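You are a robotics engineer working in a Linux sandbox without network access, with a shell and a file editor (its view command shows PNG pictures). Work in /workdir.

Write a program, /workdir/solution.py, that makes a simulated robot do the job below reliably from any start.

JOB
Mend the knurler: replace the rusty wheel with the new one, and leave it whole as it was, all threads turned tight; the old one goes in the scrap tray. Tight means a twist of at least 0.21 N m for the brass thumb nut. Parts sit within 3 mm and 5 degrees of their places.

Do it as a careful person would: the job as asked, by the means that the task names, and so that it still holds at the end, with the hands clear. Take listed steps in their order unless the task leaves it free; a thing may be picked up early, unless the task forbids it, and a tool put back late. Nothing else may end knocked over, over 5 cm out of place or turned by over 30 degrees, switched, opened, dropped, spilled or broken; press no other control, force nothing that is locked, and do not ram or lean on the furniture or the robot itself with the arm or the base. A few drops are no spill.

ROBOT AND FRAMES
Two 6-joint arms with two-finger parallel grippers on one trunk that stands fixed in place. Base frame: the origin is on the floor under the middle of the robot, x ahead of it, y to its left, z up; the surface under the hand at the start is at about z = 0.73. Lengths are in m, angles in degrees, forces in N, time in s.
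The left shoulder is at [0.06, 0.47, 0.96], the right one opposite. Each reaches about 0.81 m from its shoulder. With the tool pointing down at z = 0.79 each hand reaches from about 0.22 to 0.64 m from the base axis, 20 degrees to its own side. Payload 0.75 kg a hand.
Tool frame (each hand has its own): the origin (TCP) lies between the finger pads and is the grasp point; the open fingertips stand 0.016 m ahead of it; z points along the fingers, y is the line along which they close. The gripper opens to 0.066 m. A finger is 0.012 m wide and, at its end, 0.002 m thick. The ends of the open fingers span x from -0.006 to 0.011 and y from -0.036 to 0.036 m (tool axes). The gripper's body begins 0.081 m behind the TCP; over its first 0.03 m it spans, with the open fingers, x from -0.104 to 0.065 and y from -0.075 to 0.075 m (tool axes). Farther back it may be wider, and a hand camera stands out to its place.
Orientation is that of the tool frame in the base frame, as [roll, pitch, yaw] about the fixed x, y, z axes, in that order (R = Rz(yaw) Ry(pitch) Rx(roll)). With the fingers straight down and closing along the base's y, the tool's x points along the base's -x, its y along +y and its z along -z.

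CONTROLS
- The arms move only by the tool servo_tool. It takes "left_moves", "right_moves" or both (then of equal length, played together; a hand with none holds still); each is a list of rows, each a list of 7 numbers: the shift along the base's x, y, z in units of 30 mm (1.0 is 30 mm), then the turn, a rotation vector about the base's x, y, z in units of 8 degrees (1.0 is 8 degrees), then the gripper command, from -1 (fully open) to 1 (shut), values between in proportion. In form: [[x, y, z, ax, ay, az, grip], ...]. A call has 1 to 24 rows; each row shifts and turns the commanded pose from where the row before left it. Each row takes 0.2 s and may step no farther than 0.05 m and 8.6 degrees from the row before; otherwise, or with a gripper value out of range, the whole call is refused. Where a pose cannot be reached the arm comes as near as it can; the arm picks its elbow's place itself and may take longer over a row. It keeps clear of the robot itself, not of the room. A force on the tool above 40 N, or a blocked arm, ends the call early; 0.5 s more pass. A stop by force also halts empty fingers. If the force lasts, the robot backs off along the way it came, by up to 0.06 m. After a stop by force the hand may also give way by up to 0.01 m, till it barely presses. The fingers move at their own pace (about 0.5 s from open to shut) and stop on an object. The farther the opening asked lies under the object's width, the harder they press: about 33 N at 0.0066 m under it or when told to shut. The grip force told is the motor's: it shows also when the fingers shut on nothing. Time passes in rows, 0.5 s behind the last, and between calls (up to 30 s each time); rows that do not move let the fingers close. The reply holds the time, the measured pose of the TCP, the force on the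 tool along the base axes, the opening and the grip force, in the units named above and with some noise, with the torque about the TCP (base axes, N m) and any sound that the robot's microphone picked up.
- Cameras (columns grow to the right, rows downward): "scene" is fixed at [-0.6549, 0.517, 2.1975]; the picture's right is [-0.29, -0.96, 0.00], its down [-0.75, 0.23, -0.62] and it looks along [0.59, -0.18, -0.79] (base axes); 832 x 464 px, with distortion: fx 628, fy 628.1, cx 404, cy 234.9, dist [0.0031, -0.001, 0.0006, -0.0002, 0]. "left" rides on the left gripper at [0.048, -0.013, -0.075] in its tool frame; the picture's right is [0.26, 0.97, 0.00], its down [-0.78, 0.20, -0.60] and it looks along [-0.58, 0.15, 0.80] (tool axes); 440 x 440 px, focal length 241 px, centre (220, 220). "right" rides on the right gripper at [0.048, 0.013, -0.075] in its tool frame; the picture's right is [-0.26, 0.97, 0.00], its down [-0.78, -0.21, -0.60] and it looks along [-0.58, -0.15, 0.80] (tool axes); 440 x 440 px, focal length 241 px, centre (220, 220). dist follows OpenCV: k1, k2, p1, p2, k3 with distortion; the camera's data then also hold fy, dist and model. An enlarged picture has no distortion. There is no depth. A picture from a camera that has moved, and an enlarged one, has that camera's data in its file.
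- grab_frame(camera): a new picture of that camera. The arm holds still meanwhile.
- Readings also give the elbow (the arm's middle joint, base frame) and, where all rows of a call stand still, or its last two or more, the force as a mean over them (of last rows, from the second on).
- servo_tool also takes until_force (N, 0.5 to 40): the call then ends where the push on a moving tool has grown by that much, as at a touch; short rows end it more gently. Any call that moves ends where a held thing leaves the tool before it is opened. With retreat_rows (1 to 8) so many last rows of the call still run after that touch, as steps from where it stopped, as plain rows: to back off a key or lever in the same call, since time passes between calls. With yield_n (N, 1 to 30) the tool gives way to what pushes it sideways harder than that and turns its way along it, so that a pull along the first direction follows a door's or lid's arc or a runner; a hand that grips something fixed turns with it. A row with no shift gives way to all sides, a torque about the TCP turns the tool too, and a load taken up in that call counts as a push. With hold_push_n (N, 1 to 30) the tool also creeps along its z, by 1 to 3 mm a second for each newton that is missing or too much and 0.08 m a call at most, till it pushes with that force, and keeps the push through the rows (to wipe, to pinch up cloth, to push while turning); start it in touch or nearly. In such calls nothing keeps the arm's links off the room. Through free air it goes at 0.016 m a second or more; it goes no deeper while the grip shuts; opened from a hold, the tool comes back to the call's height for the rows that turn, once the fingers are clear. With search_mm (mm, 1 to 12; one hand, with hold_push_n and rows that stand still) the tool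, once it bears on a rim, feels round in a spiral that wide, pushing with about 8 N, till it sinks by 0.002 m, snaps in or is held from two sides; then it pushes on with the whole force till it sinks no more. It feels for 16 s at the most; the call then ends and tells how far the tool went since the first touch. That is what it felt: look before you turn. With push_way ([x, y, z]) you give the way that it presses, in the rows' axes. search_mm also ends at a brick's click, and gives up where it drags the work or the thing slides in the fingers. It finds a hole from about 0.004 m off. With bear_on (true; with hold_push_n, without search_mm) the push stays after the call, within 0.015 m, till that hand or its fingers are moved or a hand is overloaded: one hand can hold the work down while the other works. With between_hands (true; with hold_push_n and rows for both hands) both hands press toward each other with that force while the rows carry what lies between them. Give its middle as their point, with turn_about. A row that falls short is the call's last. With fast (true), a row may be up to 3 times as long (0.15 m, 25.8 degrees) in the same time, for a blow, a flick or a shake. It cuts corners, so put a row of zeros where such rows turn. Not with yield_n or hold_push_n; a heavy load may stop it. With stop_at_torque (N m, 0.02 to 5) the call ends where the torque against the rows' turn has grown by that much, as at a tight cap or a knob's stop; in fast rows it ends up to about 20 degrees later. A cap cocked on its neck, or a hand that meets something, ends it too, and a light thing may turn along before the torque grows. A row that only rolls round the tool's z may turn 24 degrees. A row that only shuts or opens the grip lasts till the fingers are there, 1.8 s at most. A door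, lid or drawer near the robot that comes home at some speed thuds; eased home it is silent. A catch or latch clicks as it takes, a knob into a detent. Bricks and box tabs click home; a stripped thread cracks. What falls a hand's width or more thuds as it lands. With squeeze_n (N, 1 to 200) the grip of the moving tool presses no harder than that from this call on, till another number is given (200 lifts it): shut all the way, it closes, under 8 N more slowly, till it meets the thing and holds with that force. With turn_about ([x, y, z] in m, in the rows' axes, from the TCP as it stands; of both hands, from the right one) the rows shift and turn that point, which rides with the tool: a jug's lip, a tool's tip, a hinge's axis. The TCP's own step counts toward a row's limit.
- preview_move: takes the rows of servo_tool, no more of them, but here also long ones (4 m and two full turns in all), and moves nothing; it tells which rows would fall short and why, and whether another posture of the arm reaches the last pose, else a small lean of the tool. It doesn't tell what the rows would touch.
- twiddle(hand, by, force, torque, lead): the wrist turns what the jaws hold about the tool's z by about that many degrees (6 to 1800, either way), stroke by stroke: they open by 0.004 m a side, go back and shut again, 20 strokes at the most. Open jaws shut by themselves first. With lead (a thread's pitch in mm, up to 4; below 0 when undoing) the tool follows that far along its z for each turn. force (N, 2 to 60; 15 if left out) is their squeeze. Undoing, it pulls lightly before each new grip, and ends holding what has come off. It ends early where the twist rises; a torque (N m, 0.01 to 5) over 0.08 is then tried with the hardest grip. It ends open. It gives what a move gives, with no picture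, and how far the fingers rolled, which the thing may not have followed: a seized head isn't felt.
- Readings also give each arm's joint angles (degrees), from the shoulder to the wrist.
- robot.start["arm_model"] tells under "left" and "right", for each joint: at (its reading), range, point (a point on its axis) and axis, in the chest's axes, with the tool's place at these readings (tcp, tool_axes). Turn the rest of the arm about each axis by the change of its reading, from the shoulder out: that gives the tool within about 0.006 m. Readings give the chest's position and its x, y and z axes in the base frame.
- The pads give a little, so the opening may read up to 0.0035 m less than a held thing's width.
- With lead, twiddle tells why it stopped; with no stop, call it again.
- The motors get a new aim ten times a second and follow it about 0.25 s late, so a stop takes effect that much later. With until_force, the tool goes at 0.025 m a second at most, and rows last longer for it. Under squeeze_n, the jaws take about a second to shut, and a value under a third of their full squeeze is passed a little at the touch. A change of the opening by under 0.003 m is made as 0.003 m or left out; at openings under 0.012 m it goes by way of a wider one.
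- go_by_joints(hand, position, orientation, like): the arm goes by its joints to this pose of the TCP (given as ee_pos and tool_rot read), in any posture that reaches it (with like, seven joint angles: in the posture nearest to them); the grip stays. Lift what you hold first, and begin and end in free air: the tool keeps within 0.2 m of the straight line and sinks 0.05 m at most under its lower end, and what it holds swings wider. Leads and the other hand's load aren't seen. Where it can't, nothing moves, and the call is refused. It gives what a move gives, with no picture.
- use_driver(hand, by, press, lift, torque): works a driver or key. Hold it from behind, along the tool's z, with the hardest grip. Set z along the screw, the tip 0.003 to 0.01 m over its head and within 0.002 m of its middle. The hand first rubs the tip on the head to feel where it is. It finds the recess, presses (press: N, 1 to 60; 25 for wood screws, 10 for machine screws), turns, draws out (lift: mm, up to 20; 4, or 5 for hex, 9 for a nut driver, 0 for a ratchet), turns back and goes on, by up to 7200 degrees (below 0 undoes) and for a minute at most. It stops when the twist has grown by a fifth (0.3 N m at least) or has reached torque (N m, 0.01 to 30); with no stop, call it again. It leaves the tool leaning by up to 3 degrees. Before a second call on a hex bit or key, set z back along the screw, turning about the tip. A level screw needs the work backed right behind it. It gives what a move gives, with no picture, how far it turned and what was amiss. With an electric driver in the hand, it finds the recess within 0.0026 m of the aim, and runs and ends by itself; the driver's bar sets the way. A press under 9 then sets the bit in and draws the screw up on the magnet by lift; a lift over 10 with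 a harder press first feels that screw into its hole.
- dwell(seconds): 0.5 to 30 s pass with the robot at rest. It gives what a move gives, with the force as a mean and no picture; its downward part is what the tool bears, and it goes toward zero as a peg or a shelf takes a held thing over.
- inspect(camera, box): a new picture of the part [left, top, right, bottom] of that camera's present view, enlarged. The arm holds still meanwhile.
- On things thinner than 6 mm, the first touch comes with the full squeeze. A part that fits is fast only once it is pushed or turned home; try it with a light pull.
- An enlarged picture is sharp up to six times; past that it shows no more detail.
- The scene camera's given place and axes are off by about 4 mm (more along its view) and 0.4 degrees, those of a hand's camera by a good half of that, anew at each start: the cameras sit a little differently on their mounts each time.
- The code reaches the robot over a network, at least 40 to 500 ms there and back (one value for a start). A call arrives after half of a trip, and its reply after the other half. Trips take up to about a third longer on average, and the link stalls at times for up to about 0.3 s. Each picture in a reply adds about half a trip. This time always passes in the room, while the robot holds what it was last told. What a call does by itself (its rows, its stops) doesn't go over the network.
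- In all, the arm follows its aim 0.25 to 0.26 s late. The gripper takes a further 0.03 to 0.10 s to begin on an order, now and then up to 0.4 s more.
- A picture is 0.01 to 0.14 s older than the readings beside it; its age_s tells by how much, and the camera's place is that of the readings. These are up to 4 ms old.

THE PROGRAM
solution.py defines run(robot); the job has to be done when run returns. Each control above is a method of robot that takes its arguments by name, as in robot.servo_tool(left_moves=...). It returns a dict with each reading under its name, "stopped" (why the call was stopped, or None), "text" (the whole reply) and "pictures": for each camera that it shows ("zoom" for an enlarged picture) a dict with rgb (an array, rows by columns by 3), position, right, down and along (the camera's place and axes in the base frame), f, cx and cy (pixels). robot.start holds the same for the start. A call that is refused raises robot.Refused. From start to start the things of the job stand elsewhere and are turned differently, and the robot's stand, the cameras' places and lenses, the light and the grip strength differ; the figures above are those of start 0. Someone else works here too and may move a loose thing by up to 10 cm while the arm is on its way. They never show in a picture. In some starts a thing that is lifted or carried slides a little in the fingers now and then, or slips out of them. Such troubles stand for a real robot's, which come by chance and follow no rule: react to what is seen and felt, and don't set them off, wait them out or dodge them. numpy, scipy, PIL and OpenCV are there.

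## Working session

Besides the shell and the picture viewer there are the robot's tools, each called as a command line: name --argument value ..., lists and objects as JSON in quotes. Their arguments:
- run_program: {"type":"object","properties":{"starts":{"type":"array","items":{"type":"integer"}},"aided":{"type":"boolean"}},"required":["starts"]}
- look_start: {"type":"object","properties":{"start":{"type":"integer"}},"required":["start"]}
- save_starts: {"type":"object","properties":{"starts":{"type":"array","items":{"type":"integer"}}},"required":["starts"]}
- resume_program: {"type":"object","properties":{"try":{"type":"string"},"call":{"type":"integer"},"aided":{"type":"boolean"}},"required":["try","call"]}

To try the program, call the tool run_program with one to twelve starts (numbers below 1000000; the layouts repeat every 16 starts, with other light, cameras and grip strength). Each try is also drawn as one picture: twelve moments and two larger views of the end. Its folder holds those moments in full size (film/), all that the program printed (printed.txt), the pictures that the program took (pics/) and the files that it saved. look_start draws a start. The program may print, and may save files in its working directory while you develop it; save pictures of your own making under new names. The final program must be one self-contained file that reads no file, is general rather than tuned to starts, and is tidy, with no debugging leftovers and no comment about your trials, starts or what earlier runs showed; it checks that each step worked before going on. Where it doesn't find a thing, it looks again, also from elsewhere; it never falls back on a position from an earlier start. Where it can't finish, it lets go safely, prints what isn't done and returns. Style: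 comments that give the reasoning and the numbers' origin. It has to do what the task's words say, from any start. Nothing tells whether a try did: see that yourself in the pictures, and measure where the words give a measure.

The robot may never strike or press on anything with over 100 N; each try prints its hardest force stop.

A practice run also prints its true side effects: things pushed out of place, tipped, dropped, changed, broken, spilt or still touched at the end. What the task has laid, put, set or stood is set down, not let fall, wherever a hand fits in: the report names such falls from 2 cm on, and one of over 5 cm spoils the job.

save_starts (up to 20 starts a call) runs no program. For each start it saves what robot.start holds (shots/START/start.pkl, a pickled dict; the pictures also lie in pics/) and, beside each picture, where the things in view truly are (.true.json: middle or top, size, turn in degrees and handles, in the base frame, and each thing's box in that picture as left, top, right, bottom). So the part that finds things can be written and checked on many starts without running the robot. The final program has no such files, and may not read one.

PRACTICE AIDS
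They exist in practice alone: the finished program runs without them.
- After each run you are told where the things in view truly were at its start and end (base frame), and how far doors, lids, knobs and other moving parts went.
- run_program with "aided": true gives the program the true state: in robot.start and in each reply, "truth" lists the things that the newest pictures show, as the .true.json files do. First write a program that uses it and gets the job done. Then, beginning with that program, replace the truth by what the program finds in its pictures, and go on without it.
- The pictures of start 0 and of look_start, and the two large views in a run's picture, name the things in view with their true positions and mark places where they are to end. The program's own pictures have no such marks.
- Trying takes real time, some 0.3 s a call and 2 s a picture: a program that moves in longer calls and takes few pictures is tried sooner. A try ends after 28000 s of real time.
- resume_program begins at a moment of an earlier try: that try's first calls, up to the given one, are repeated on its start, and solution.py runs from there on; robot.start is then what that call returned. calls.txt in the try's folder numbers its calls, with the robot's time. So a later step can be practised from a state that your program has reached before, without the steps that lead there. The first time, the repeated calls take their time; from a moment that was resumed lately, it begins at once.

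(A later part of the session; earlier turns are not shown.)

```bash
cd /workdir; cut -c1-500 runs/008_start9/notes.txt
```

```text
[4] cal 1 153 [ 4.68 -0.11  1.34  0.02  0.05 -0.09] [0.05 0.06 0.14 0.13 0.14 0.09]
[5] fix right 0.6464 404 err [-4.36  4.29  0.06  2.2   0.76 -0.69] sig [0.39 0.41 0.28 0.16 0.17 0.07]
[6] fix right 0.6992 437 err [-4.71  4.32  0.22  2.22  0.65 -0.71] sig [0.3  0.31 0.21 0.12 0.13 0.05]
[7] go [ 2.01  0.18  0.38 -0.23 -0.24  0.01]
[8]   trim [-0.49  1.88  0.58  0.07  0.36  0.03] [-0.17 -0.65  0.25 -0.08 -0.08  0.12]
[9]   trim [-0.09  0.28  0.48 -0.32  0.26  0.23] [-0.17 -0.65  0.35  0.08 -0.08 -0.2 ]
[10]   trim [-0.19 -0.12  0.28 -0.52  0.26  0.23] [-0.17 -0.55  0.35  0.05 -0.02 -0.2 ]
[11]   trim [ 0.51  0.18  0.28 -0.43  0.07 -0.08] [-0.17 -0.55  0.35 -0.03 -0.05 -0.2 ]
[12] fix right 0.7761 364 err [-4.84  4.26 -0.02  2.18  0.5  -0.97] sig [0.2  0.16 0.2  0.1  0.14 0.06]
[13] go [-1.36 -2.56 -1.58 -0.49  0.34 -0.41]
[14]   trim [ 0.54 -0.36  1.42  0.11 -0.26 -0.33] [-0.17  0.45  0.35 -0.08  0.08  0.2 ]
[15]   trim [ 0.74  1.14  2.42  0.51 -0.28  0.16] [-0.17  0.35  0.35 -0.08 -0.08  0.2 ]
[16]   trim [ 0.64 -0.06  2.82  0.11 -0.28  0.16] [-0.17 -0.65  0.25 -0.03 -0.08 -0.2 ]
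[17]   trim [ 0.54  0.54  1.02  0.21 -0.18  0.17] [-0.17 -0.65  0.25 -0.04 -0.02 -0.2 ]
[18] fix right 0.7205 250 err [-4.89  4.06  0.08  2.22  0.49 -1.06] sig [0.23 0.23 0.24 0.19 0.2  0.09]
[19] go [-0.31  0.04 -2.28 -0.33  0.33  0.18]
[20]   trim [ 0.09  0.74  0.32 -0.13  0.03  0.07] [-0.06  0.65  0.35  0.02 -0.08 -0.2 ]
[21]   trim [ 0.59  1.14  2.22  0.17 -0.17  0.07] [-0.06  0.45  0.35  0.08 -0.08 -0.2 ]
[22]   trim [-0.61 -0.46  2.42 -0.33  0.14 -0.22] [-0.06  0.45  0.35  0.08 -0.08 -0.2 ]
[23]   trim [ 1.09  0.74  2.42 -0.03 -0.26 -0.14] [-0.06  0.35  0.35 -0.06  0.08  0.2 ]
[24] fix right 0.6786 209 err [-5.    4.12  0.24  2.26  0.27 -1.17] sig [0.21 0.19 0.23 0.21 0.23 0.12]
[25] go [ 0.5  -0.12  0.86 -0.06 -0.05 -0.02]
[26]   trim [ 0.2  -0.42  0.86 -0.06 -0.05 -0.02] [-0.04  0.55 -0.25 -0.08 -0.08  0.2 ]
[27]   trim [ 0.1  -0.42  0.86 -0.16 -0.05 -0.02] [-0.06  0.55 -0.35 -0.08  0.08  0.2 ]
[28]   trim [-0.4  -0.92 -1.24  0.14 -0.15  0.07] [-0.04  0.45 -0.35 -0.08  0.08  0.19]
[29]   trim [-0.6  -0.52  0.16  0.24 -0.15 -0.03] [-0.06  0.59 -0.35 -0.01  0.08 -0.2 ]
[30] fix right 0.6804 198 err [-4.95  4.13  0.01  2.14  0.23 -1.24] sig [0.16 0.16 0.25 0.21 0.21 0.11]
[38] False
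[40]  None 0.0452 [   5.65   -0.83   -1.41   -0.96   -1.03 -179.78] [([0.377, 0.043, 0.799], -90.0), ([0.377, -0.073, 0.799], 90.0)]
[42]  None 0.066 [   2.75   -1.03  -10.31   -0.49   -2.58 -177.85] [([0.377, 0.043, 0.799], -90.0), ([0.377, -0.073, 0.8], -92.0)]
[44]  the arm has no room for the strokes 0.0517 [  4.85  -3.13   6.39   1.03   3.56 130.99] [([0.377, 0.043, 0.799], -90.0), ([0.377, -0.073, 0.8], -60.0)]
[46]  the grip shut on nothing 0.0284 [  0.75  -1.53   0.69  -0.58   5.41 161.33] [([0.377, 0.043, 0.799], -90.0), ([0.377, -0.073, 0.8], -56.0)]
```

```bash
cd /workdir && ls && wc -l src/* dev/* && cat src/p1_geo.py src/p2_edges.py
```

```text
build.sh
dev
fit0.pkl
mont.py
pics
reach.py
replay.py
runs
shots
solution.py
src
start0
summ.py
t1.py
t2.py
t3.py
t4.py
t5.py
t6.py
t7.py
t8.py
   88 src/p1_geo.py
  195 src/p2_edges.py
  110 src/p3_shapes.py
  222 src/p4_hand.py
   36 dev/base.py
   35 dev/e1.py
   19 dev/kin.py
   26 dev/logwrap.py
   21 dev/ov.py
  115 dev/v0.py
  867 total
import copy
from collections import namedtuple

import cv2
import numpy as np
from scipy.spatial.transform import Rotation

MM = 0.001
DEG = np.pi / 180
UP = np.array([0.0, 0.0, 1.0])


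class Trouble(Exception):
    """A step could not be done."""


# ---------------------------------------------------------------- poses (4 x 4 matrices)

inverse = np.linalg.inv
norm = np.linalg.norm


def pose_of(position=(0, 0, 0), axes=np.eye(3)):
    pose = np.eye(4)
    pose[:3, :3], pose[:3, 3] = axes, position
    return pose


def turn(vector):
    return Rotation.from_rotvec(vector).as_matrix()


def level(position, yaw=0.0):
    return pose_of(position, turn(UP * yaw))


def raised(pose, height):
    return pose_of(UP * height) @ pose


def carry(pose, points):
    return np.asarray(points, float) @ pose[:3, :3].T + pose[:3, 3]


def nudged(pose, change, pivot=None):
    """The pose shifted by change[:3] and turned by change[3:] about the pivot (or its origin)."""
    pivot = pose[:3, 3] if pivot is None else pivot
    axes = turn(change[3:])
    return pose_of(pivot + change[:3] - axes @ pivot, axes) @ pose


def gap(goal, pose):
    """The change that nudges pose into goal."""
    twist = Rotation.from_matrix(goal[:3, :3] @ pose[:3, :3].T).as_rotvec()
    return np.r_[goal[:3, 3] - pose[:3, 3], twist]


def yaw_of(pose):
    return np.arctan2(pose[1, 0], pose[0, 0])


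def tilt_of(pose):
    return np.arccos(np.clip(pose[2, 2], -1, 1))


def wrapped(angle, period=2 * np.pi):
    return (angle + period / 2) % period - period / 2


def unit(vectors):
    return vectors / (norm(vectors, axis=-1, keepdims=True) + 1e-12)


def square_up(axes):
    left, _, right = np.linalg.svd(axes)
    return left @ right


def pointing(position, yaw, lean=0.0):
    """A tool pose with the fingers down. The camera looks towards yaw, and the fingertips lean
    that way too. The lean is about the closing line, so the pads stay upright."""
    return pose_of(position, turn(UP * yaw) @ turn([0, np.pi - lean, 0]))


def spread(across, height, tilt, yaw):
    """Standard deviations of a pose, from mm and degrees."""
    return np.array([across * MM, across * MM, height * MM, tilt * DEG, tilt * DEG, yaw * DEG])


# ---------------------------------------------------------------- pictures and edges

class View:
    """A picture with its camera's pose, and the pixels that the fingers cover."""

    def __init__(self, picture):
        self.rgb = cv2.GaussianBlur(picture["rgb"].astype(np.float32), (0, 0), 0.7)
        self.focal = picture["f"]
        self.centre = np.array([picture["cx"], picture["cy"]])
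        self.size = np.array(self.rgb.shape[1::-1])
        axes = np.column_stack([picture["right"], picture["down"], picture["along"]])
        self.pose = pose_of(picture["position"], square_up(axes))
        self.covered = np.zeros(self.rgb.shape[:2], np.uint8)

    def placed(self, pose):
        other = copy.copy(self)
        other.pose = pose
        return other

    def pixels(self, points):
        seen = carry(inverse(self.pose), points)
        return seen[..., :2] / np.maximum(seen[..., 2:], 1e-4) * self.focal + self.centre

    def shows(self, pixels, border=4):
        inside = ((pixels > border) & (pixels < self.size - border)).all(-1)
        index = np.clip(pixels, 0, self.size - 1).astype(int)
        return inside & (self.covered[index[..., 1], index[..., 0]] == 0)

    def colours(self, pixels):
        # Pixel middles lie at halves in the camera's figures, at whole numbers in OpenCV's.
        at = (pixels - 0.5).astype(np.float32)
        return cv2.remap(self.rgb, at[..., 0], at[..., 1], cv2.INTER_LINEAR,
                         borderMode=cv2.BORDER_REPLICATE)


Tone = namedtuple("Tone", "red blue light")


def tone(rgb):
    """Log ratios of red and blue to green, which light and shade leave alone, and log brightness."""
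    logs = np.log(rgb + 6)
    return Tone(logs[..., 0] - logs[..., 1], logs[..., 2] - logs[..., 1], logs.mean(-1))


def over(value, limit, soft=0.04):
    """A soft 'value > limit', from 0 to 1."""
    return 0.5 + 0.5 * np.tanh((value - limit) / (2 * soft))


# How well the tones just inside (a) and outside (b) an edge suit its kind.
EDGE_KINDS = {
    "green": lambda a, b: over(-a.red, 0.02) * over(b.red - a.red, 0.12),
    "yellow": lambda a, b: over(-a.blue, 0.35) * over(b.blue - a.blue, 0.22),
    "yellow top": lambda a, b: over(-a.blue, 0.35) * over(a.light - b.light, 0.15),
    "washer": lambda a, b: over(a.light - b.light, 0.2) * over(-b.red, 0.05),
    "bright": lambda a, b: over(a.light - b.light, 0.15),
    "dark": lambda a, b: over(b.light - a.light, 0.2),
    "any": lambda a, b: over(abs(a.light - b.light) + abs(a.blue - b.blue), 0.15),
}

# Points on an edge, its direction there, the way out of the face that it bounds, and its weight.
Edge = namedtuple("Edge", "kind points along out weight")
# A box (half its size) or an upright cylinder (radius, radius, half its height).
Solid = namedtuple("Solid", "round middle half")
Fit = namedtuple("Fit", "pose share count sigma")


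def line_edge(kind, start, end, out, weight=1.0, step=1.5 * MM):
    start, end = np.array(start, float), np.array(end, float)
    count = max(2, int(norm(end - start) / step))
    points = start + ((np.arange(count) + 0.5) / count)[:, None] * (end - start)
    return Edge(kind, points, np.tile(unit(end - start), (count, 1)), np.tile(out, (count, 1)), weight)


def ring_edge(kind, middle, radius, weight=1.0, sides=0):
    """A level circle; with sides, the polygon that has its flats at this radius."""
    count = 12 * max(2, int(radius / (3 * MM)))
    angle = (np.arange(count) + 0.5) * 2 * np.pi / count
    off = wrapped(angle - np.pi / sides, 2 * np.pi / sides) if sides else 0 * angle
    rays, out = (np.column_stack([np.cos(a), np.sin(a), 0 * a]) for a in (angle, angle - off))
    return Edge(kind, middle + rays * (radius / np.cos(off))[:, None], np.cross(UP, out), out, weight)


def hides(solid, points, eye):
    """Which of the points lie behind the solid, seen from eye (all in the solid's frame)."""
    start, way = points - solid.middle, eye - points + 1e-9
    first, second = (-solid.half - start) / way, (solid.half - start) / way
    enter = np.maximum(np.minimum(first, second).max(1), 0)
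    leave = np.minimum(np.maximum(first, second).min(1), 1)
    if not solid.round:
        return enter < leave
    nearest = -(start[:, :2] * way[:, :2]).sum(1) / (way[:, :2] ** 2).sum(1)
    passing = start[:, :2] + np.clip(nearest, enter, leave)[:, None] * way[:, :2]
    return (enter < leave) & (norm(passing, axis=1) < solid.half[0])


def visible_edges(view, shape, pose, blockers):
    """Per edge of the shape: the edge, and its visible points with their pixels and normals."""
    eye = view.pose[:3, 3]
    own_eye = carry(inverse(pose), eye)
    for edge in shape.edges(own_eye):
        points = carry(pose, edge.points)
        pixels = view.pixels(points)
        along = unit(view.pixels(carry(pose, edge.points + 1e-4 * edge.along)) - pixels)
        normals = along[:, ::-1] * [-1, 1]
        outward = view.pixels(carry(pose, edge.points + 1e-4 * edge.out)) - pixels
        normals *= np.sign((outward * normals).sum(1))[:, None]
        free = view.shows(pixels)
        # An edge is tested from 2 mm above itself, so that its own solid does not hide it.
        lifted = points + 2 * MM * unit(eye - points)
        for other, place in [(shape, pose), *blockers]:
            back = inverse(place)
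            for solid in other.solids:
                free &= ~hides(solid, carry(back, lifted), carry(back, eye))
        if free.any():
            yield edge, edge.points[free], pixels[free], normals[free]


def seek_edges(view, kind, pixels, normals, reach):
    """How far along each normal (pixels) the best edge of this kind lies, and whether there is one."""
    steps = np.arange(-np.ceil(reach) - 3, np.ceil(reach) + 3.1, 0.5)
    line = pixels[:, None] + steps[None, :, None] * normals[:, None]
    side = (normals[:, ::-1] * [-1, 1])[:, None]
    profile = sum(view.colours(line + k * side) for k in (-1, 0, 1)) / 3
    steps = steps[6:-6]
    slope = norm(profile[:, 7:-5] - profile[:, 5:-7], axis=-1)
    peak = np.zeros(slope.shape, bool)
    peak[:, 1:-1] = (slope[:, 1:-1] >= slope[:, :-2]) & (slope[:, 1:-1] > slope[:, 2:])
    suits = EDGE_KINDS[kind](tone(profile[:, 2:-10]), tone(profile[:, 10:-2]))
    score = peak * suits * slope / (slope + 10) * np.exp(-0.8 * (steps / reach) ** 2)
    rows, best = np.arange(len(pixels)), np.clip(score.argmax(1), 1, len(steps) - 2)
    before, at, after = (slope[rows, best + k] for k in (-1, 0, 1))
    fraction = np.clip((before - after) / (2 * (before - 2 * at + after) - 1e-9), -0.5, 0.5)
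    return steps[best] + 0.5 * fraction, score[rows, best] > 0.15


def slide(view, shape, pose, reach, blockers=()):
    """The pose shifted across the line of sight, by up to reach (m), to where its edges suit best."""
    depth = carry(inverse(view.pose), pose[:3, 3])[2]
    span = reach / depth * view.focal
    step = max(1.0, span / 25)
    shifts = np.stack(np.meshgrid(*[np.arange(-span, span + step, step)] * 2), -1)
    straddle = max(2.0, 1.3 * MM / depth * view.focal, step)
    score, middle = np.zeros(shifts.shape[:2]), []
    for edge, points, pixels, normals in visible_edges(view, shape, pose, blockers):
        middle.append(points)
        at = pixels[::3, None] + shifts.reshape(1, -1, 2)
        across = straddle * normals[::3, None]
        suits = EDGE_KINDS[edge.kind](tone(view.colours(at - across)), tone(view.colours(at + across)))
        score += (suits * view.shows(at)).sum(0).reshape(score.shape)
    if not middle:
        return pose
    score = cv2.GaussianBlur(score, (0, 0), 1.0) * (1 - 0.1 * (norm(shifts, axis=-1) / span) ** 2)
    shift = shifts[np.unravel_index(score.argmax(), score.shape)]
    depth = carry(inverse(view.pose) @ pose, np.vstack(middle).mean(0))[2]
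    return pose_of(view.pose[:3, :2] @ shift * depth / view.focal) @ pose


def fit(views, shape, guess, sigma, start=None, pivot=None, blockers=(), reach=4 * MM):
    """The shape's pose from its edges in the views. guess and sigma are what was known before
    (turns about pivot); the search begins at start, reach wide, and narrows."""
    pivot = guess[:3, 3] if pivot is None else pivot
    pose = guess if start is None else start
    reaches = [reach * 0.6 ** k for k in range(9) if reach * 0.6 ** k > 0.7 * MM] + [0.6 * MM] * 2
    for width in reaches:
        found, sought = [], 0
        for view in views:
            for edge, points, pixels, normals in visible_edges(view, shape, pose, blockers):
                scale = view.focal / carry(inverse(view.pose) @ pose, points)[:, 2].mean()
                wide = max(2.0, width * scale)
                offsets, good = seek_edges(view, edge.kind, pixels, normals, wide)
                sought += len(points)
                # An edge is placed to 0.3 px, and the shapes are true to about 0.1 mm.
                noise = np.hypot(0.3, 0.1 * MM * scale)
                found.append((view, points[good], (pixels + offsets[:, None] * normals)[good],
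                              normals[good], edge.weight, noise, max(1.5 * noise, wide / 4)))
        for _ in range(4):
            moved = gap(pose @ inverse(guess) @ pose_of(pivot), pose_of(pivot))
            centre = pivot + moved[:3]
            normal, pull, count = np.diag(sigma ** -2.0), moved / sigma ** 2, 0
            for view, points, targets, normals, weight, noise, outlier in found:
                points = carry(pose, points)
                seen = carry(inverse(view.pose), points)
                miss = ((view.pixels(points) - targets) * normals).sum(1)
                slope = np.column_stack([normals, -(normals * seen[:, :2]).sum(1) / seen[:, 2]])
                slope = (slope * view.focal / seen[:, 2:]) @ view.pose[:3, :3].T
                rows = np.hstack([slope, np.cross(points - centre, slope)])
                # Neighbours on an edge share their errors, so ten count as one.
                weights = 0.1 * weight / noise ** 2 / (1 + (miss / outlier) ** 2)
                normal, pull = normal + rows.T @ (weights[:, None] * rows), pull + rows.T @ (weights * miss)
                count += int((abs(miss) < 2.5 * noise).sum())
            pose = nudged(pose, -np.linalg.solve(normal, pull), centre)
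    return Fit(pose, count / max(sought, 1), count, np.sqrt(np.diag(inverse(normal))))
```

```bash
cd /workdir && cat src/p3_shapes.py src/p4_hand.py
```

```text
# ---------------------------------------------------------------- the things

TABLE = 0.73
# The knurler's sizes were measured in enlarged pictures. Its frame has the origin on the table
# under the axle, x along the bridge and z up; a part's frame lies in the middle of its underside.
BASE_HALF, BASE_TOP = np.array([95, 40]) * MM, 14 * MM
STUD_OFF, STUD_TOP = 58 * MM, 71 * MM
AXLE_TOP = 63 * MM
WHEEL_SEAT, BRIDGE_SEAT, NUT_SEAT = 28 * MM, 51 * MM, 61 * MM
FINGERTIP = 16 * MM


def box(half_x, half_y, bottom, top, x=0.0, y=0.0):
    return Solid(False, np.array([x, y, (bottom + top) / 2]), np.array([half_x, half_y, (top - bottom) / 2]))


def cylinder(radius, bottom, top, x=0.0, y=0.0):
    return box(radius, radius, bottom, top, x, y)._replace(round=True)


def sides_of(half):
    """A rectangle's four sides, as their two ends and the way out."""
    corners = np.array([[1, -1, 0], [1, 1, 0], [-1, 1, 0], [-1, -1, 0]]) * [*half, 0]
    for start, end in zip(corners, np.roll(corners, -1, 0)):
        yield start, end, unit(start + end)


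class Nut:
    height, width = 16 * MM, 29 * MM
    solids = [cylinder(15 * MM, 0, height)]

    def __init__(self, sides=12):
        self.sides = sides

    def edges(self, eye):
        top = UP * self.height
        return [ring_edge("bright", top, 13.8 * MM if self.sides else 13.97 * MM, sides=self.sides),
                ring_edge("dark", top, 4.95 * MM)]


class Bridge:
    height, width = 10 * MM, 32 * MM
    half = np.array([75, 16]) * MM
    solids = [box(*half, 0, height)]

    def edges(self, eye):
        edges, top = [], UP * self.height
        for start, end, out in sides_of(self.half):
            side_shows = (eye - start) @ out / eye[2]
            if side_shows < 0:
                edges.append(line_edge("yellow", start + top, end + top, out))
            elif side_shows > 0.1:
                edges.append(line_edge("yellow top", start + top, end + top, out))
                edges.append(line_edge("yellow", start, end, out, 0.5))
        return edges


class Knurler:
    """The fixed base, together with the parts that are known to sit on it."""

    def __init__(self, seated=()):
        self.seated = list(seated)
        self.solids = [cylinder(10 * MM, BASE_TOP, BRIDGE_SEAT, x) for x in (-STUD_OFF, STUD_OFF)]
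        self.solids += [cylinder(4.5 * MM, 0, STUD_TOP, x) for x in (-STUD_OFF, STUD_OFF)]
        self.solids += [cylinder(5 * MM, 0, AXLE_TOP), cylinder(12 * MM, 0, WHEEL_SEAT)]
        for shape, place in self.seated:
            self.solids += [solid._replace(middle=solid.middle + place) for solid in shape.solids]

    def edges(self, eye):
        edges = [ring_edge("any", UP * AXLE_TOP, 3.58 * MM)]
        # The base's rim is rounded by 2 mm; where its dark side shows, the outline is not used.
        for start, end, out in sides_of(BASE_HALF - 2 * MM):
            start, end = start + UP * (BASE_TOP - 2 * MM), end + UP * (BASE_TOP - 2 * MM)
            if (eye - start) @ out < 0:
                graze = unit(np.cross(end - start, eye - start))
                graze *= 2 * MM * np.sign(graze @ out)
                edges.append(line_edge("green", start + graze, end + graze, out, 0.3, 2.5 * MM))
        for x in (-83, 83):
            for y in (-28, 28):
                edges.append(ring_edge("washer", np.array([x, y, 15.3]) * MM, 6.36 * MM))
        for shape, place in self.seated:
            edges += [edge._replace(points=edge.points + place) for edge in shape.edges(eye - place)]
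        return edges


class Fingers:
    """The fingers in the tool's frame, measured in enlarged pictures at several openings."""
    solids = []

    def __init__(self, width):
        self.width = width

    def both(self, points):
        points = np.array(points) * MM + [0, self.width / 2, 0]
        return [points * [1, side, 1] for side in (-1, 1)]

    def edges(self, eye):
        ends = self.both([[3.9, 0, 16], [-3.9, 0, 16], [-5.3, 0.15, 14.5], [-12.7, 2.2, -6],
                          [5.1, 3.3, 14.5], [9.8, 11.1, -6]])
        outs = np.array([[0, -1, 0], [-1, -1, 0], [1, 1, 0]])
        return [line_edge("dark", *points[2 * k:2 * k + 2], outs[k] * [1, side, 1], step=0.6 * MM)
                for side, points in zip((-1, 1), ends) for k in range(3)]

    def hulls(self):
        """Convex pieces that hold the fingers: the tapered blades and the knuckles behind them."""
        return (self.both([[5.5, -0.5, 16.7], [-5.5, -0.5, 16.7], [5.5, 3.5, 16.7], [-5.5, 3.5, 16.7],
                           [21, -0.5, -46], [-28, -0.5, -46], [21, 29, -46], [-28, 29, -46]])
                + self.both([[x, y, z] for x in (-20, 20) for y in (0, 34) for z in (-42, -62)]))


# ---------------------------------------------------------------- one arm

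class Arm:
    """Kinematics from the robot's arm model; the place of a seventh joint in it is empty."""

    def __init__(self, start, side):
        model, chest = start["arm_model"][side], np.array(start["chest position"])
        self.used = norm(model["axis"], axis=1) > 0.5
        self.zero = np.radians(model["at"])[self.used]
        self.low, self.high = np.radians(model["range"])[self.used].T
        self.axes = unit(np.array(model["axis"])[self.used])
        self.points = np.array(model["point"])[self.used] + chest
        self.tool = pose_of(model["tcp"] + chest, square_up(np.transpose(model["tool_axes"])))
        self.shoulder = self.points[1]
        self.upper, self.fore = norm(self.points[2] - self.shoulder), norm(self.points[4] - self.points[2])
        self.hand = norm(self.tool[:3, 3] - self.points[4])

    def forward(self, joints):
        """The tool's pose, and how it changes with each joint."""
        pose, axes, points = np.eye(4), [], []
        for axis, point, twist in zip(self.axes, self.points, turn(self.axes * (joints - self.zero)[:, None])):
            axes.append(pose[:3, :3] @ axis)
            points.append(carry(pose, point))
            pose = pose @ pose_of(point - twist @ point, twist)
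        pose = pose @ self.tool
        return pose, np.vstack([np.cross(axes, pose[:3, 3] - points).T, np.transpose(axes)])

    def solve(self, goal, joints):
        for _ in range(60):
            pose, slopes = self.forward(joints)
            miss = gap(goal, pose)
            if norm(miss) < 2e-5:
                break
            step = np.linalg.solve(slopes.T @ slopes + 1e-5 * np.eye(6), slopes.T @ miss)
            joints = joints + step * min(1, 0.3 / abs(step).max())
            joints[:5] = np.clip(joints, self.low, self.high)[:5]
        joints = np.r_[joints[:5], wrapped(joints[5])]
        return np.clip(joints, self.low, self.high)

    def to_spare(self, pose):
        """How much farther the wrist could go from the shoulder at this tool pose."""
        return self.upper + self.fore - norm(pose[:3, 3] - self.hand * pose[:3, 2] - self.shoulder)


class Hand:
    """An arm with its gripper and camera. Poses given to it and told by it are true ones: the
    difference from the motors' readings is kept in self.error and measured on the knurler."""

    OPEN = 66 * MM
    # Half of each joint's dead band, measured by rocking the joints, and taken a little small.
    BAND = np.array([0.17, 0.65, 0.35, 0.08, 0.08, 0.2]) * DEG

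    def __init__(self, link, side):
        self.link, self.side = link, side
        self.arm = Arm(link.robot.start, side)
        self.mount = inverse(self.read) @ View(link.robot.start["pictures"][side]).pose
        self.camera = self.mount
        self.error = np.zeros(6)
        self.grip = -1.0
        self.forget_aim()

    def reading(self, name):
        return self.link.state[f"{self.side}_{name}"]

    @property
    def read(self):
        axes = Rotation.from_euler("xyz", self.reading("tool_rot"), degrees=True).as_matrix()
        return pose_of(self.reading("ee_pos"), axes)

    @property
    def pose(self):
        return nudged(self.read, self.error)

    @property
    def joints(self):
        return np.radians(self.reading("joint angles"))[self.arm.used]

    @property
    def width(self):
        return self.reading("width")

    def as_read(self, pose):
        return nudged(pose, -self.error)

    # -- moving

    def forget_aim(self):
        """After a stop or a routine of the robot's own, the commanded pose is near the measured one."""
        self.aim, self.slack = self.joints, np.zeros(6)

    def play(self, poses, **options):
        """Command these poses (as read) one row each; tells why it was stopped, if it was."""
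        last, rows = self.arm.forward(self.aim)[0], []
        for pose in poses:
            rows.append([*map(float, gap(pose, last) / np.repeat([30 * MM, 8 * DEG], 3)), self.grip])
            last = pose
        for first in range(0, len(rows), 24):
            reply = self.link.call("servo_tool", **{f"{self.side}_moves": rows[first:first + 24]}, **options)
            if reply["stopped"]:
                return reply["stopped"]
        return None

    def drive(self, change, pace=25 * MM, **options):
        """Change the joints by this much, with the tool on a straight line. A joint only follows
        once its command has crossed the dead band, so that part is added."""
        before = self.joints
        moving = abs(change) > 0.02 * DEG
        slack = np.where(moving, np.sign(change) * self.BAND, self.slack)
        aim = np.clip(self.aim + change + slack - self.slack, self.arm.low + DEG, self.arm.high - DEG)
        first, last = self.arm.forward(self.aim)[0], self.arm.forward(aim)[0]
        way = last[:3, 3] - first[:3, 3]
        angle = max(norm(gap(last, first)[3:]), abs(aim - self.aim)[5] - abs(aim - self.aim)[0])
        count = int(np.ceil(max(norm(way) / pace, angle / (6 * DEG), 1)))
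        while True:
            shares = np.arange(1, count + 1) / count
            poses = [pose_of(first[:3, 3] + share * way,
                             self.arm.forward(self.aim + share * (aim - self.aim))[0][:3, :3])
                     for share in shares]
            if max(norm(gap(b, a)[3:]) for a, b in zip([first] + poses, poses)) < 8 * DEG:
                break
            count += 2
        stopped = self.play(poses, **options)
        if stopped:
            self.forget_aim()
            return stopped
        moved = self.joints - before
        slack = np.clip(self.slack + aim - self.aim - moved, -self.BAND, self.BAND)
        self.aim, self.slack = aim, np.where(abs(moved) > 0.25 * DEG, np.sign(moved) * self.BAND, slack)
        return None

    def go(self, goal, **options):
        """One move to the goal, good to a few millimetres."""
        joints = self.joints
        return self.drive(self.arm.solve(self.as_read(goal), joints) - joints, **options)

    def trim(self, goal, tolerance, point=(0, 0, 0)):
        """One small step that brings a point of the tool to its place at the goal. Shoulder and
        elbow stick the most, so they rest where the wrist can make up for them."""
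        pose = self.pose
        slopes = self.arm.forward(self.joints)[1]
        slopes[:3] += np.cross(slopes[3:].T, pose[:3, :3] @ point).T
        miss = gap(goal @ pose_of(point), pose @ pose_of(point)) / tolerance
        slopes /= tolerance[:, None]
        choices = []
        for resting in ([], [1], [2], [1, 2], [0, 1, 2]):
            free = slopes * [k not in resting for k in range(6)]
            change = np.linalg.solve(free.T @ free + np.eye(6) / (4 * DEG) ** 2, free.T @ miss)
            lost = abs(np.sign(change) * self.BAND - self.slack) * (abs(change) > 0.02 * DEG)
            # About a fifth of the dead band that a joint has to cross ends up as error.
            doubt = norm(free * (0.2 * lost + 0.02 * DEG))
            choices.append((norm(free @ change - miss) ** 2 + doubt ** 2, len(choices), change))
        return self.drive(min(choices)[2], pace=8 * MM)

    def off(self, goal, point=(0, 0, 0)):
        return gap(goal @ pose_of(point), self.pose @ pose_of(point))

    def settle(self, goal, tolerance, point=(0, 0, 0), steps=8):
        """Trim until the tool is within tolerance of the goal; tells whether it is."""
        for _ in range(steps):
            if (abs(self.off(goal, point)) < tolerance).all() or self.trim(goal, tolerance, point):
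                break
        return (abs(self.off(goal, point)) < tolerance).all()

    def set_width(self, width, **options):
        self.grip = float(np.clip(1 - 2 * width / self.OPEN, -1, 1))
        self.play([self.arm.forward(self.aim)[0]], **options)

    # -- seeing

    def look(self, points=None):
        """A picture, enlarged to the part that holds these points if any are given."""
        if points is None:
            picture = self.link.call("grab_frame", camera=self.side)["pictures"][self.side]
        else:
            whole = View(self.link.robot.start["pictures"][self.side]).placed(self.pose @ self.camera)
            picture = self.link.enlarge(self.side, whole, points)
        view = View(picture)
        view.read = view.pose @ inverse(self.mount)
        for hull in Fingers(self.width).hulls():
            outline = cv2.convexHull(view.placed(self.camera).pixels(hull).astype(np.int32))
            cv2.fillConvexPoly(view.covered, outline, 1)
        return self.corrected(view)

    def corrected(self, view):
        return view.placed(nudged(view.read, self.error) @ self.camera)

    def calibrate(self):
        """The camera sits a little off its given place: find where, from the fingertips."""
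        fingers = Fingers(self.width)
        views = [self.look(carry(self.pose, tip + np.array([[-13, -13, 0], [13, 13, 0]]) * MM)).placed(self.camera)
                 for tip in fingers.both([0, 3, 10])]
        for view in views:
            view.covered[:] = 0
        start = np.mean([slide(view, fingers, np.eye(4), 7 * MM) for view in views], 0)
        found = fit(views, fingers, np.eye(4), spread(3, 3, 0.15, 0.15), start, reach=3 * MM)
        if found.share > 0.6:
            self.camera = inverse(found.pose) @ self.camera
        return found


class Link:
    """The robot, with its latest readings."""

    def __init__(self, robot):
        self.robot, self.state = robot, robot.start

    def call(self, control, **arguments):
        reply = getattr(self.robot, control)(**arguments)
        if "left_ee_pos" in reply:
            self.state = reply
        return reply

    def enlarge(self, camera, whole, points):
        """An enlarged picture round the points; whole is the camera's full view."""
        pixels = np.clip(whole.pixels(points), 0, whole.size)
        low, high = pixels.min(0), pixels.max(0)
        size = whole.size * np.clip(((high - low) / whole.size).max(), 1 / 6, 1)
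        corner = np.clip((low + high - size) / 2, 0, whole.size - size)
        edges = [int(value) for value in (*corner, *(corner + size))]
        return self.call("inspect", camera=camera, box=edges)["pictures"]["zoom"]
```

```bash
cd /workdir && cat dev/e1.py dev/logwrap.py replay.py build.sh mont.py
```

```text
def mmdeg(v): return np.r_[v[:3]/MM,v[3:]/DEG]
def fix(hand,K,shape,sigma,coarse=0,zoom=True):
    pts=carry(K,[[x,y,z] for x in(-.1,.1) for y in(-.045,.045) for z in(0,.08)])
    v=hand.look(pts if zoom else None); tcp=hand.pose[:3,3]
    st=slide(v,shape,K,coarse) if coarse else None
    f=fit([v],shape,K,sigma,st,tcp,reach=7*MM if coarse else 3*MM)
    true=K@inverse(f.pose)@nudged(v.read,hand.error)
    if f.share>.4: hand.error=gap(true,v.read)
    note('fix',hand.side,f.share,f.count,'err',mmdeg(hand.error),'sig',mmdeg(f.sigma))
    return f
def run(robot):
    link=Link(robot); H={s:Hand(link,s) for s in('left','right')}
    Tr={t['name']:t for t in robot.start['truth'] if 'centre' in t}
    c=Tr['yellow bridge']; K=level([*c['centre'][:2],TABLE],c['yaw']*DEG)
    H['left'].go(pointing([.27,.4,1.0],0))
    h=H['right']
    full=Knurler([(Bridge(),UP*BRIDGE_SEAT)]+[(Nut(0),np.array([x,0,NUT_SEAT])) for x in(-STUD_OFF,STUD_OFF)])
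    h.go(pointing(carry(K,[.03,0,.19]),0))
    f=h.calibrate(); note('cal',f.share,f.count,mmdeg(gap(f.pose,np.eye(4))),mmdeg(f.sigma))
    fix(h,K,full,spread(8,6,4,3),.035,False); fix(h,K,full,spread(3,3,1,1))
    n=carry(K,[STUD_OFF,0,0])
    def at(z): return pointing(n+UP*(z+FINGERTIP),0)
    for z in(.11,.09,.075,.064):
        h.go(at(z)); note('go',mmdeg(h.off(at(z))))
        for i in range(4):
            h.trim(at(z),spread(.3,.7,.6,1)); note('  trim',mmdeg(h.off(at(z))),h.slack/DEG)
        fix(h,K,full,spread(2,2,.7,.7))
    note(h.settle(at(.064),spread(.3,.7,.6,1)))
    pts=carry(K,[[STUD_OFF+x,y,z] for x in(-.025,.025) for y in(-.025,.025) for z in(.06,.08)])
    h.look(pts)
    for i in range(8):
        r=link.call('twiddle',hand='right',by=-180,force=20,lead=-1.5)
        note(r['text'][:400].split('clock')[0],r['stopped'],h.width,mmdeg(h.off(at(.064))),[ (t['centre'],t['yaw']) for t in r['truth'] if 'nut' in t['name']])
        h.look(pts)
        if h.width<.031 and h.reading('grasp_force')>3: break


# ---- development logging
import pickle as _pickle, traceback as _tb, time as _time
class _Rec:
    def __init__(s,robot): s._r=robot; s.start=robot.start; s.Refused=robot.Refused; s.log=[]
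    def __getattr__(s,n):
        def f(**k):
            try: r=getattr(s._r,n)(**k)
            except s.Refused as e:
                s.log.append((n,k,{'refused':str(e)})); raise
            s.log.append((n,k,{**r,'pictures':{a:{x:y for x,y in b.items() if x!='rgb'} for a,b in r.get('pictures',{}).items()}})); return r
        return f
_NOTES=[]; _REC=[None]
def note(*a):
    with np.printoptions(precision=2,suppress=True,linewidth=200):
        _NOTES.append('[%d] '%len(_REC[0].log)+' '.join(('%.4g'%x if isinstance(x,float) else str(x)) for x in a))
_run=run
def run(robot):
    rec=_REC[0]=_Rec(robot)
    try: _run(rec)
    except Exception:
        note(_tb.format_exc()); print(_tb.format_exc()[-600:])
    finally:
        if type(robot).__name__!='Replay':
            _pickle.dump((rec.start,rec.log),open('log.pkl','wb')); open('notes.txt','w').write('\n'.join(_NOTES)+'\n')
from PIL import Image
import glob,os,sys,pickle,importlib.util,numpy as np
class End(Exception): pass
class Replay:
    replay=True
    class Refused(Exception): pass
    def __init__(s,run,upto=None):
        s.start,s.log=pickle.load(open(f'runs/{run}/log.pkl','rb')); s.i=0; s.upto=upto or len(s.log)
        files=sorted((f for f in glob.glob(f'runs/{run}/pics/*.png') if not os.path.basename(f).startswith('000_')),key=lambda f:int(os.path.basename(f).split('_')[0]))
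        pics=[p for n,k,r in s.log for p in r.get('pictures',{}).values()]
        for p,f in zip(pics,files[-len(pics):] if len(files)>len(pics) else files): p['file']=f
    def __getattr__(s,n):
        def f(**k):
            if s.i>=s.upto: raise End()
            m,kk,r=s.log[s.i]; s.i+=1
            if m!=n: raise End(f'call {s.i}: asked {n}, logged {m}')
            if 'refused' in r: raise s.Refused(r['refused'])
            return {**r,'pictures':{a:{**p,'rgb':np.array(Image.open(p['file']).convert('RGB'))} for a,p in r.get('pictures',{}).items()}}
        return f
def module(path):
    sp=importlib.util.spec_from_file_location('sol',path); m=importlib.util.module_from_spec(sp); sp.loader.exec_module(m); return m
if __name__=='__main__':
    run=sys.argv[1]; m=module(sys.argv[2] if len(sys.argv)>2 else f'runs/{run}/solution.py'); m.run(Replay(run)); print('\n'.join(m._NOTES))
#!/bin/bash
# build.sh main.py : core + given main + logging
cd /workdir; cat src/p[1-4]_*.py "$@" dev/logwrap.py > solution.py; python3 -c "import solution"
import sys,numpy as np
from PIL import Image
# mont.py out cols scale files...
out,cols,sc=sys.argv[1],int(sys.argv[2]),float(sys.argv[3])
ims=[Image.open(f).convert('RGB') for f in sys.argv[4:]]
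ims=[i.resize((int(i.width*sc),int(i.height*sc)),Image.LANCZOS) for i in ims]
w=max(i.width for i in ims);h=max(i.height for i in ims)
rows=(len(ims)+cols-1)//cols
M=Image.new('RGB',(w*cols,h*rows))
for k,i in enumerate(ims): M.paste(i,((k%cols)*w,(k//cols)*h))
M.save(out)
```

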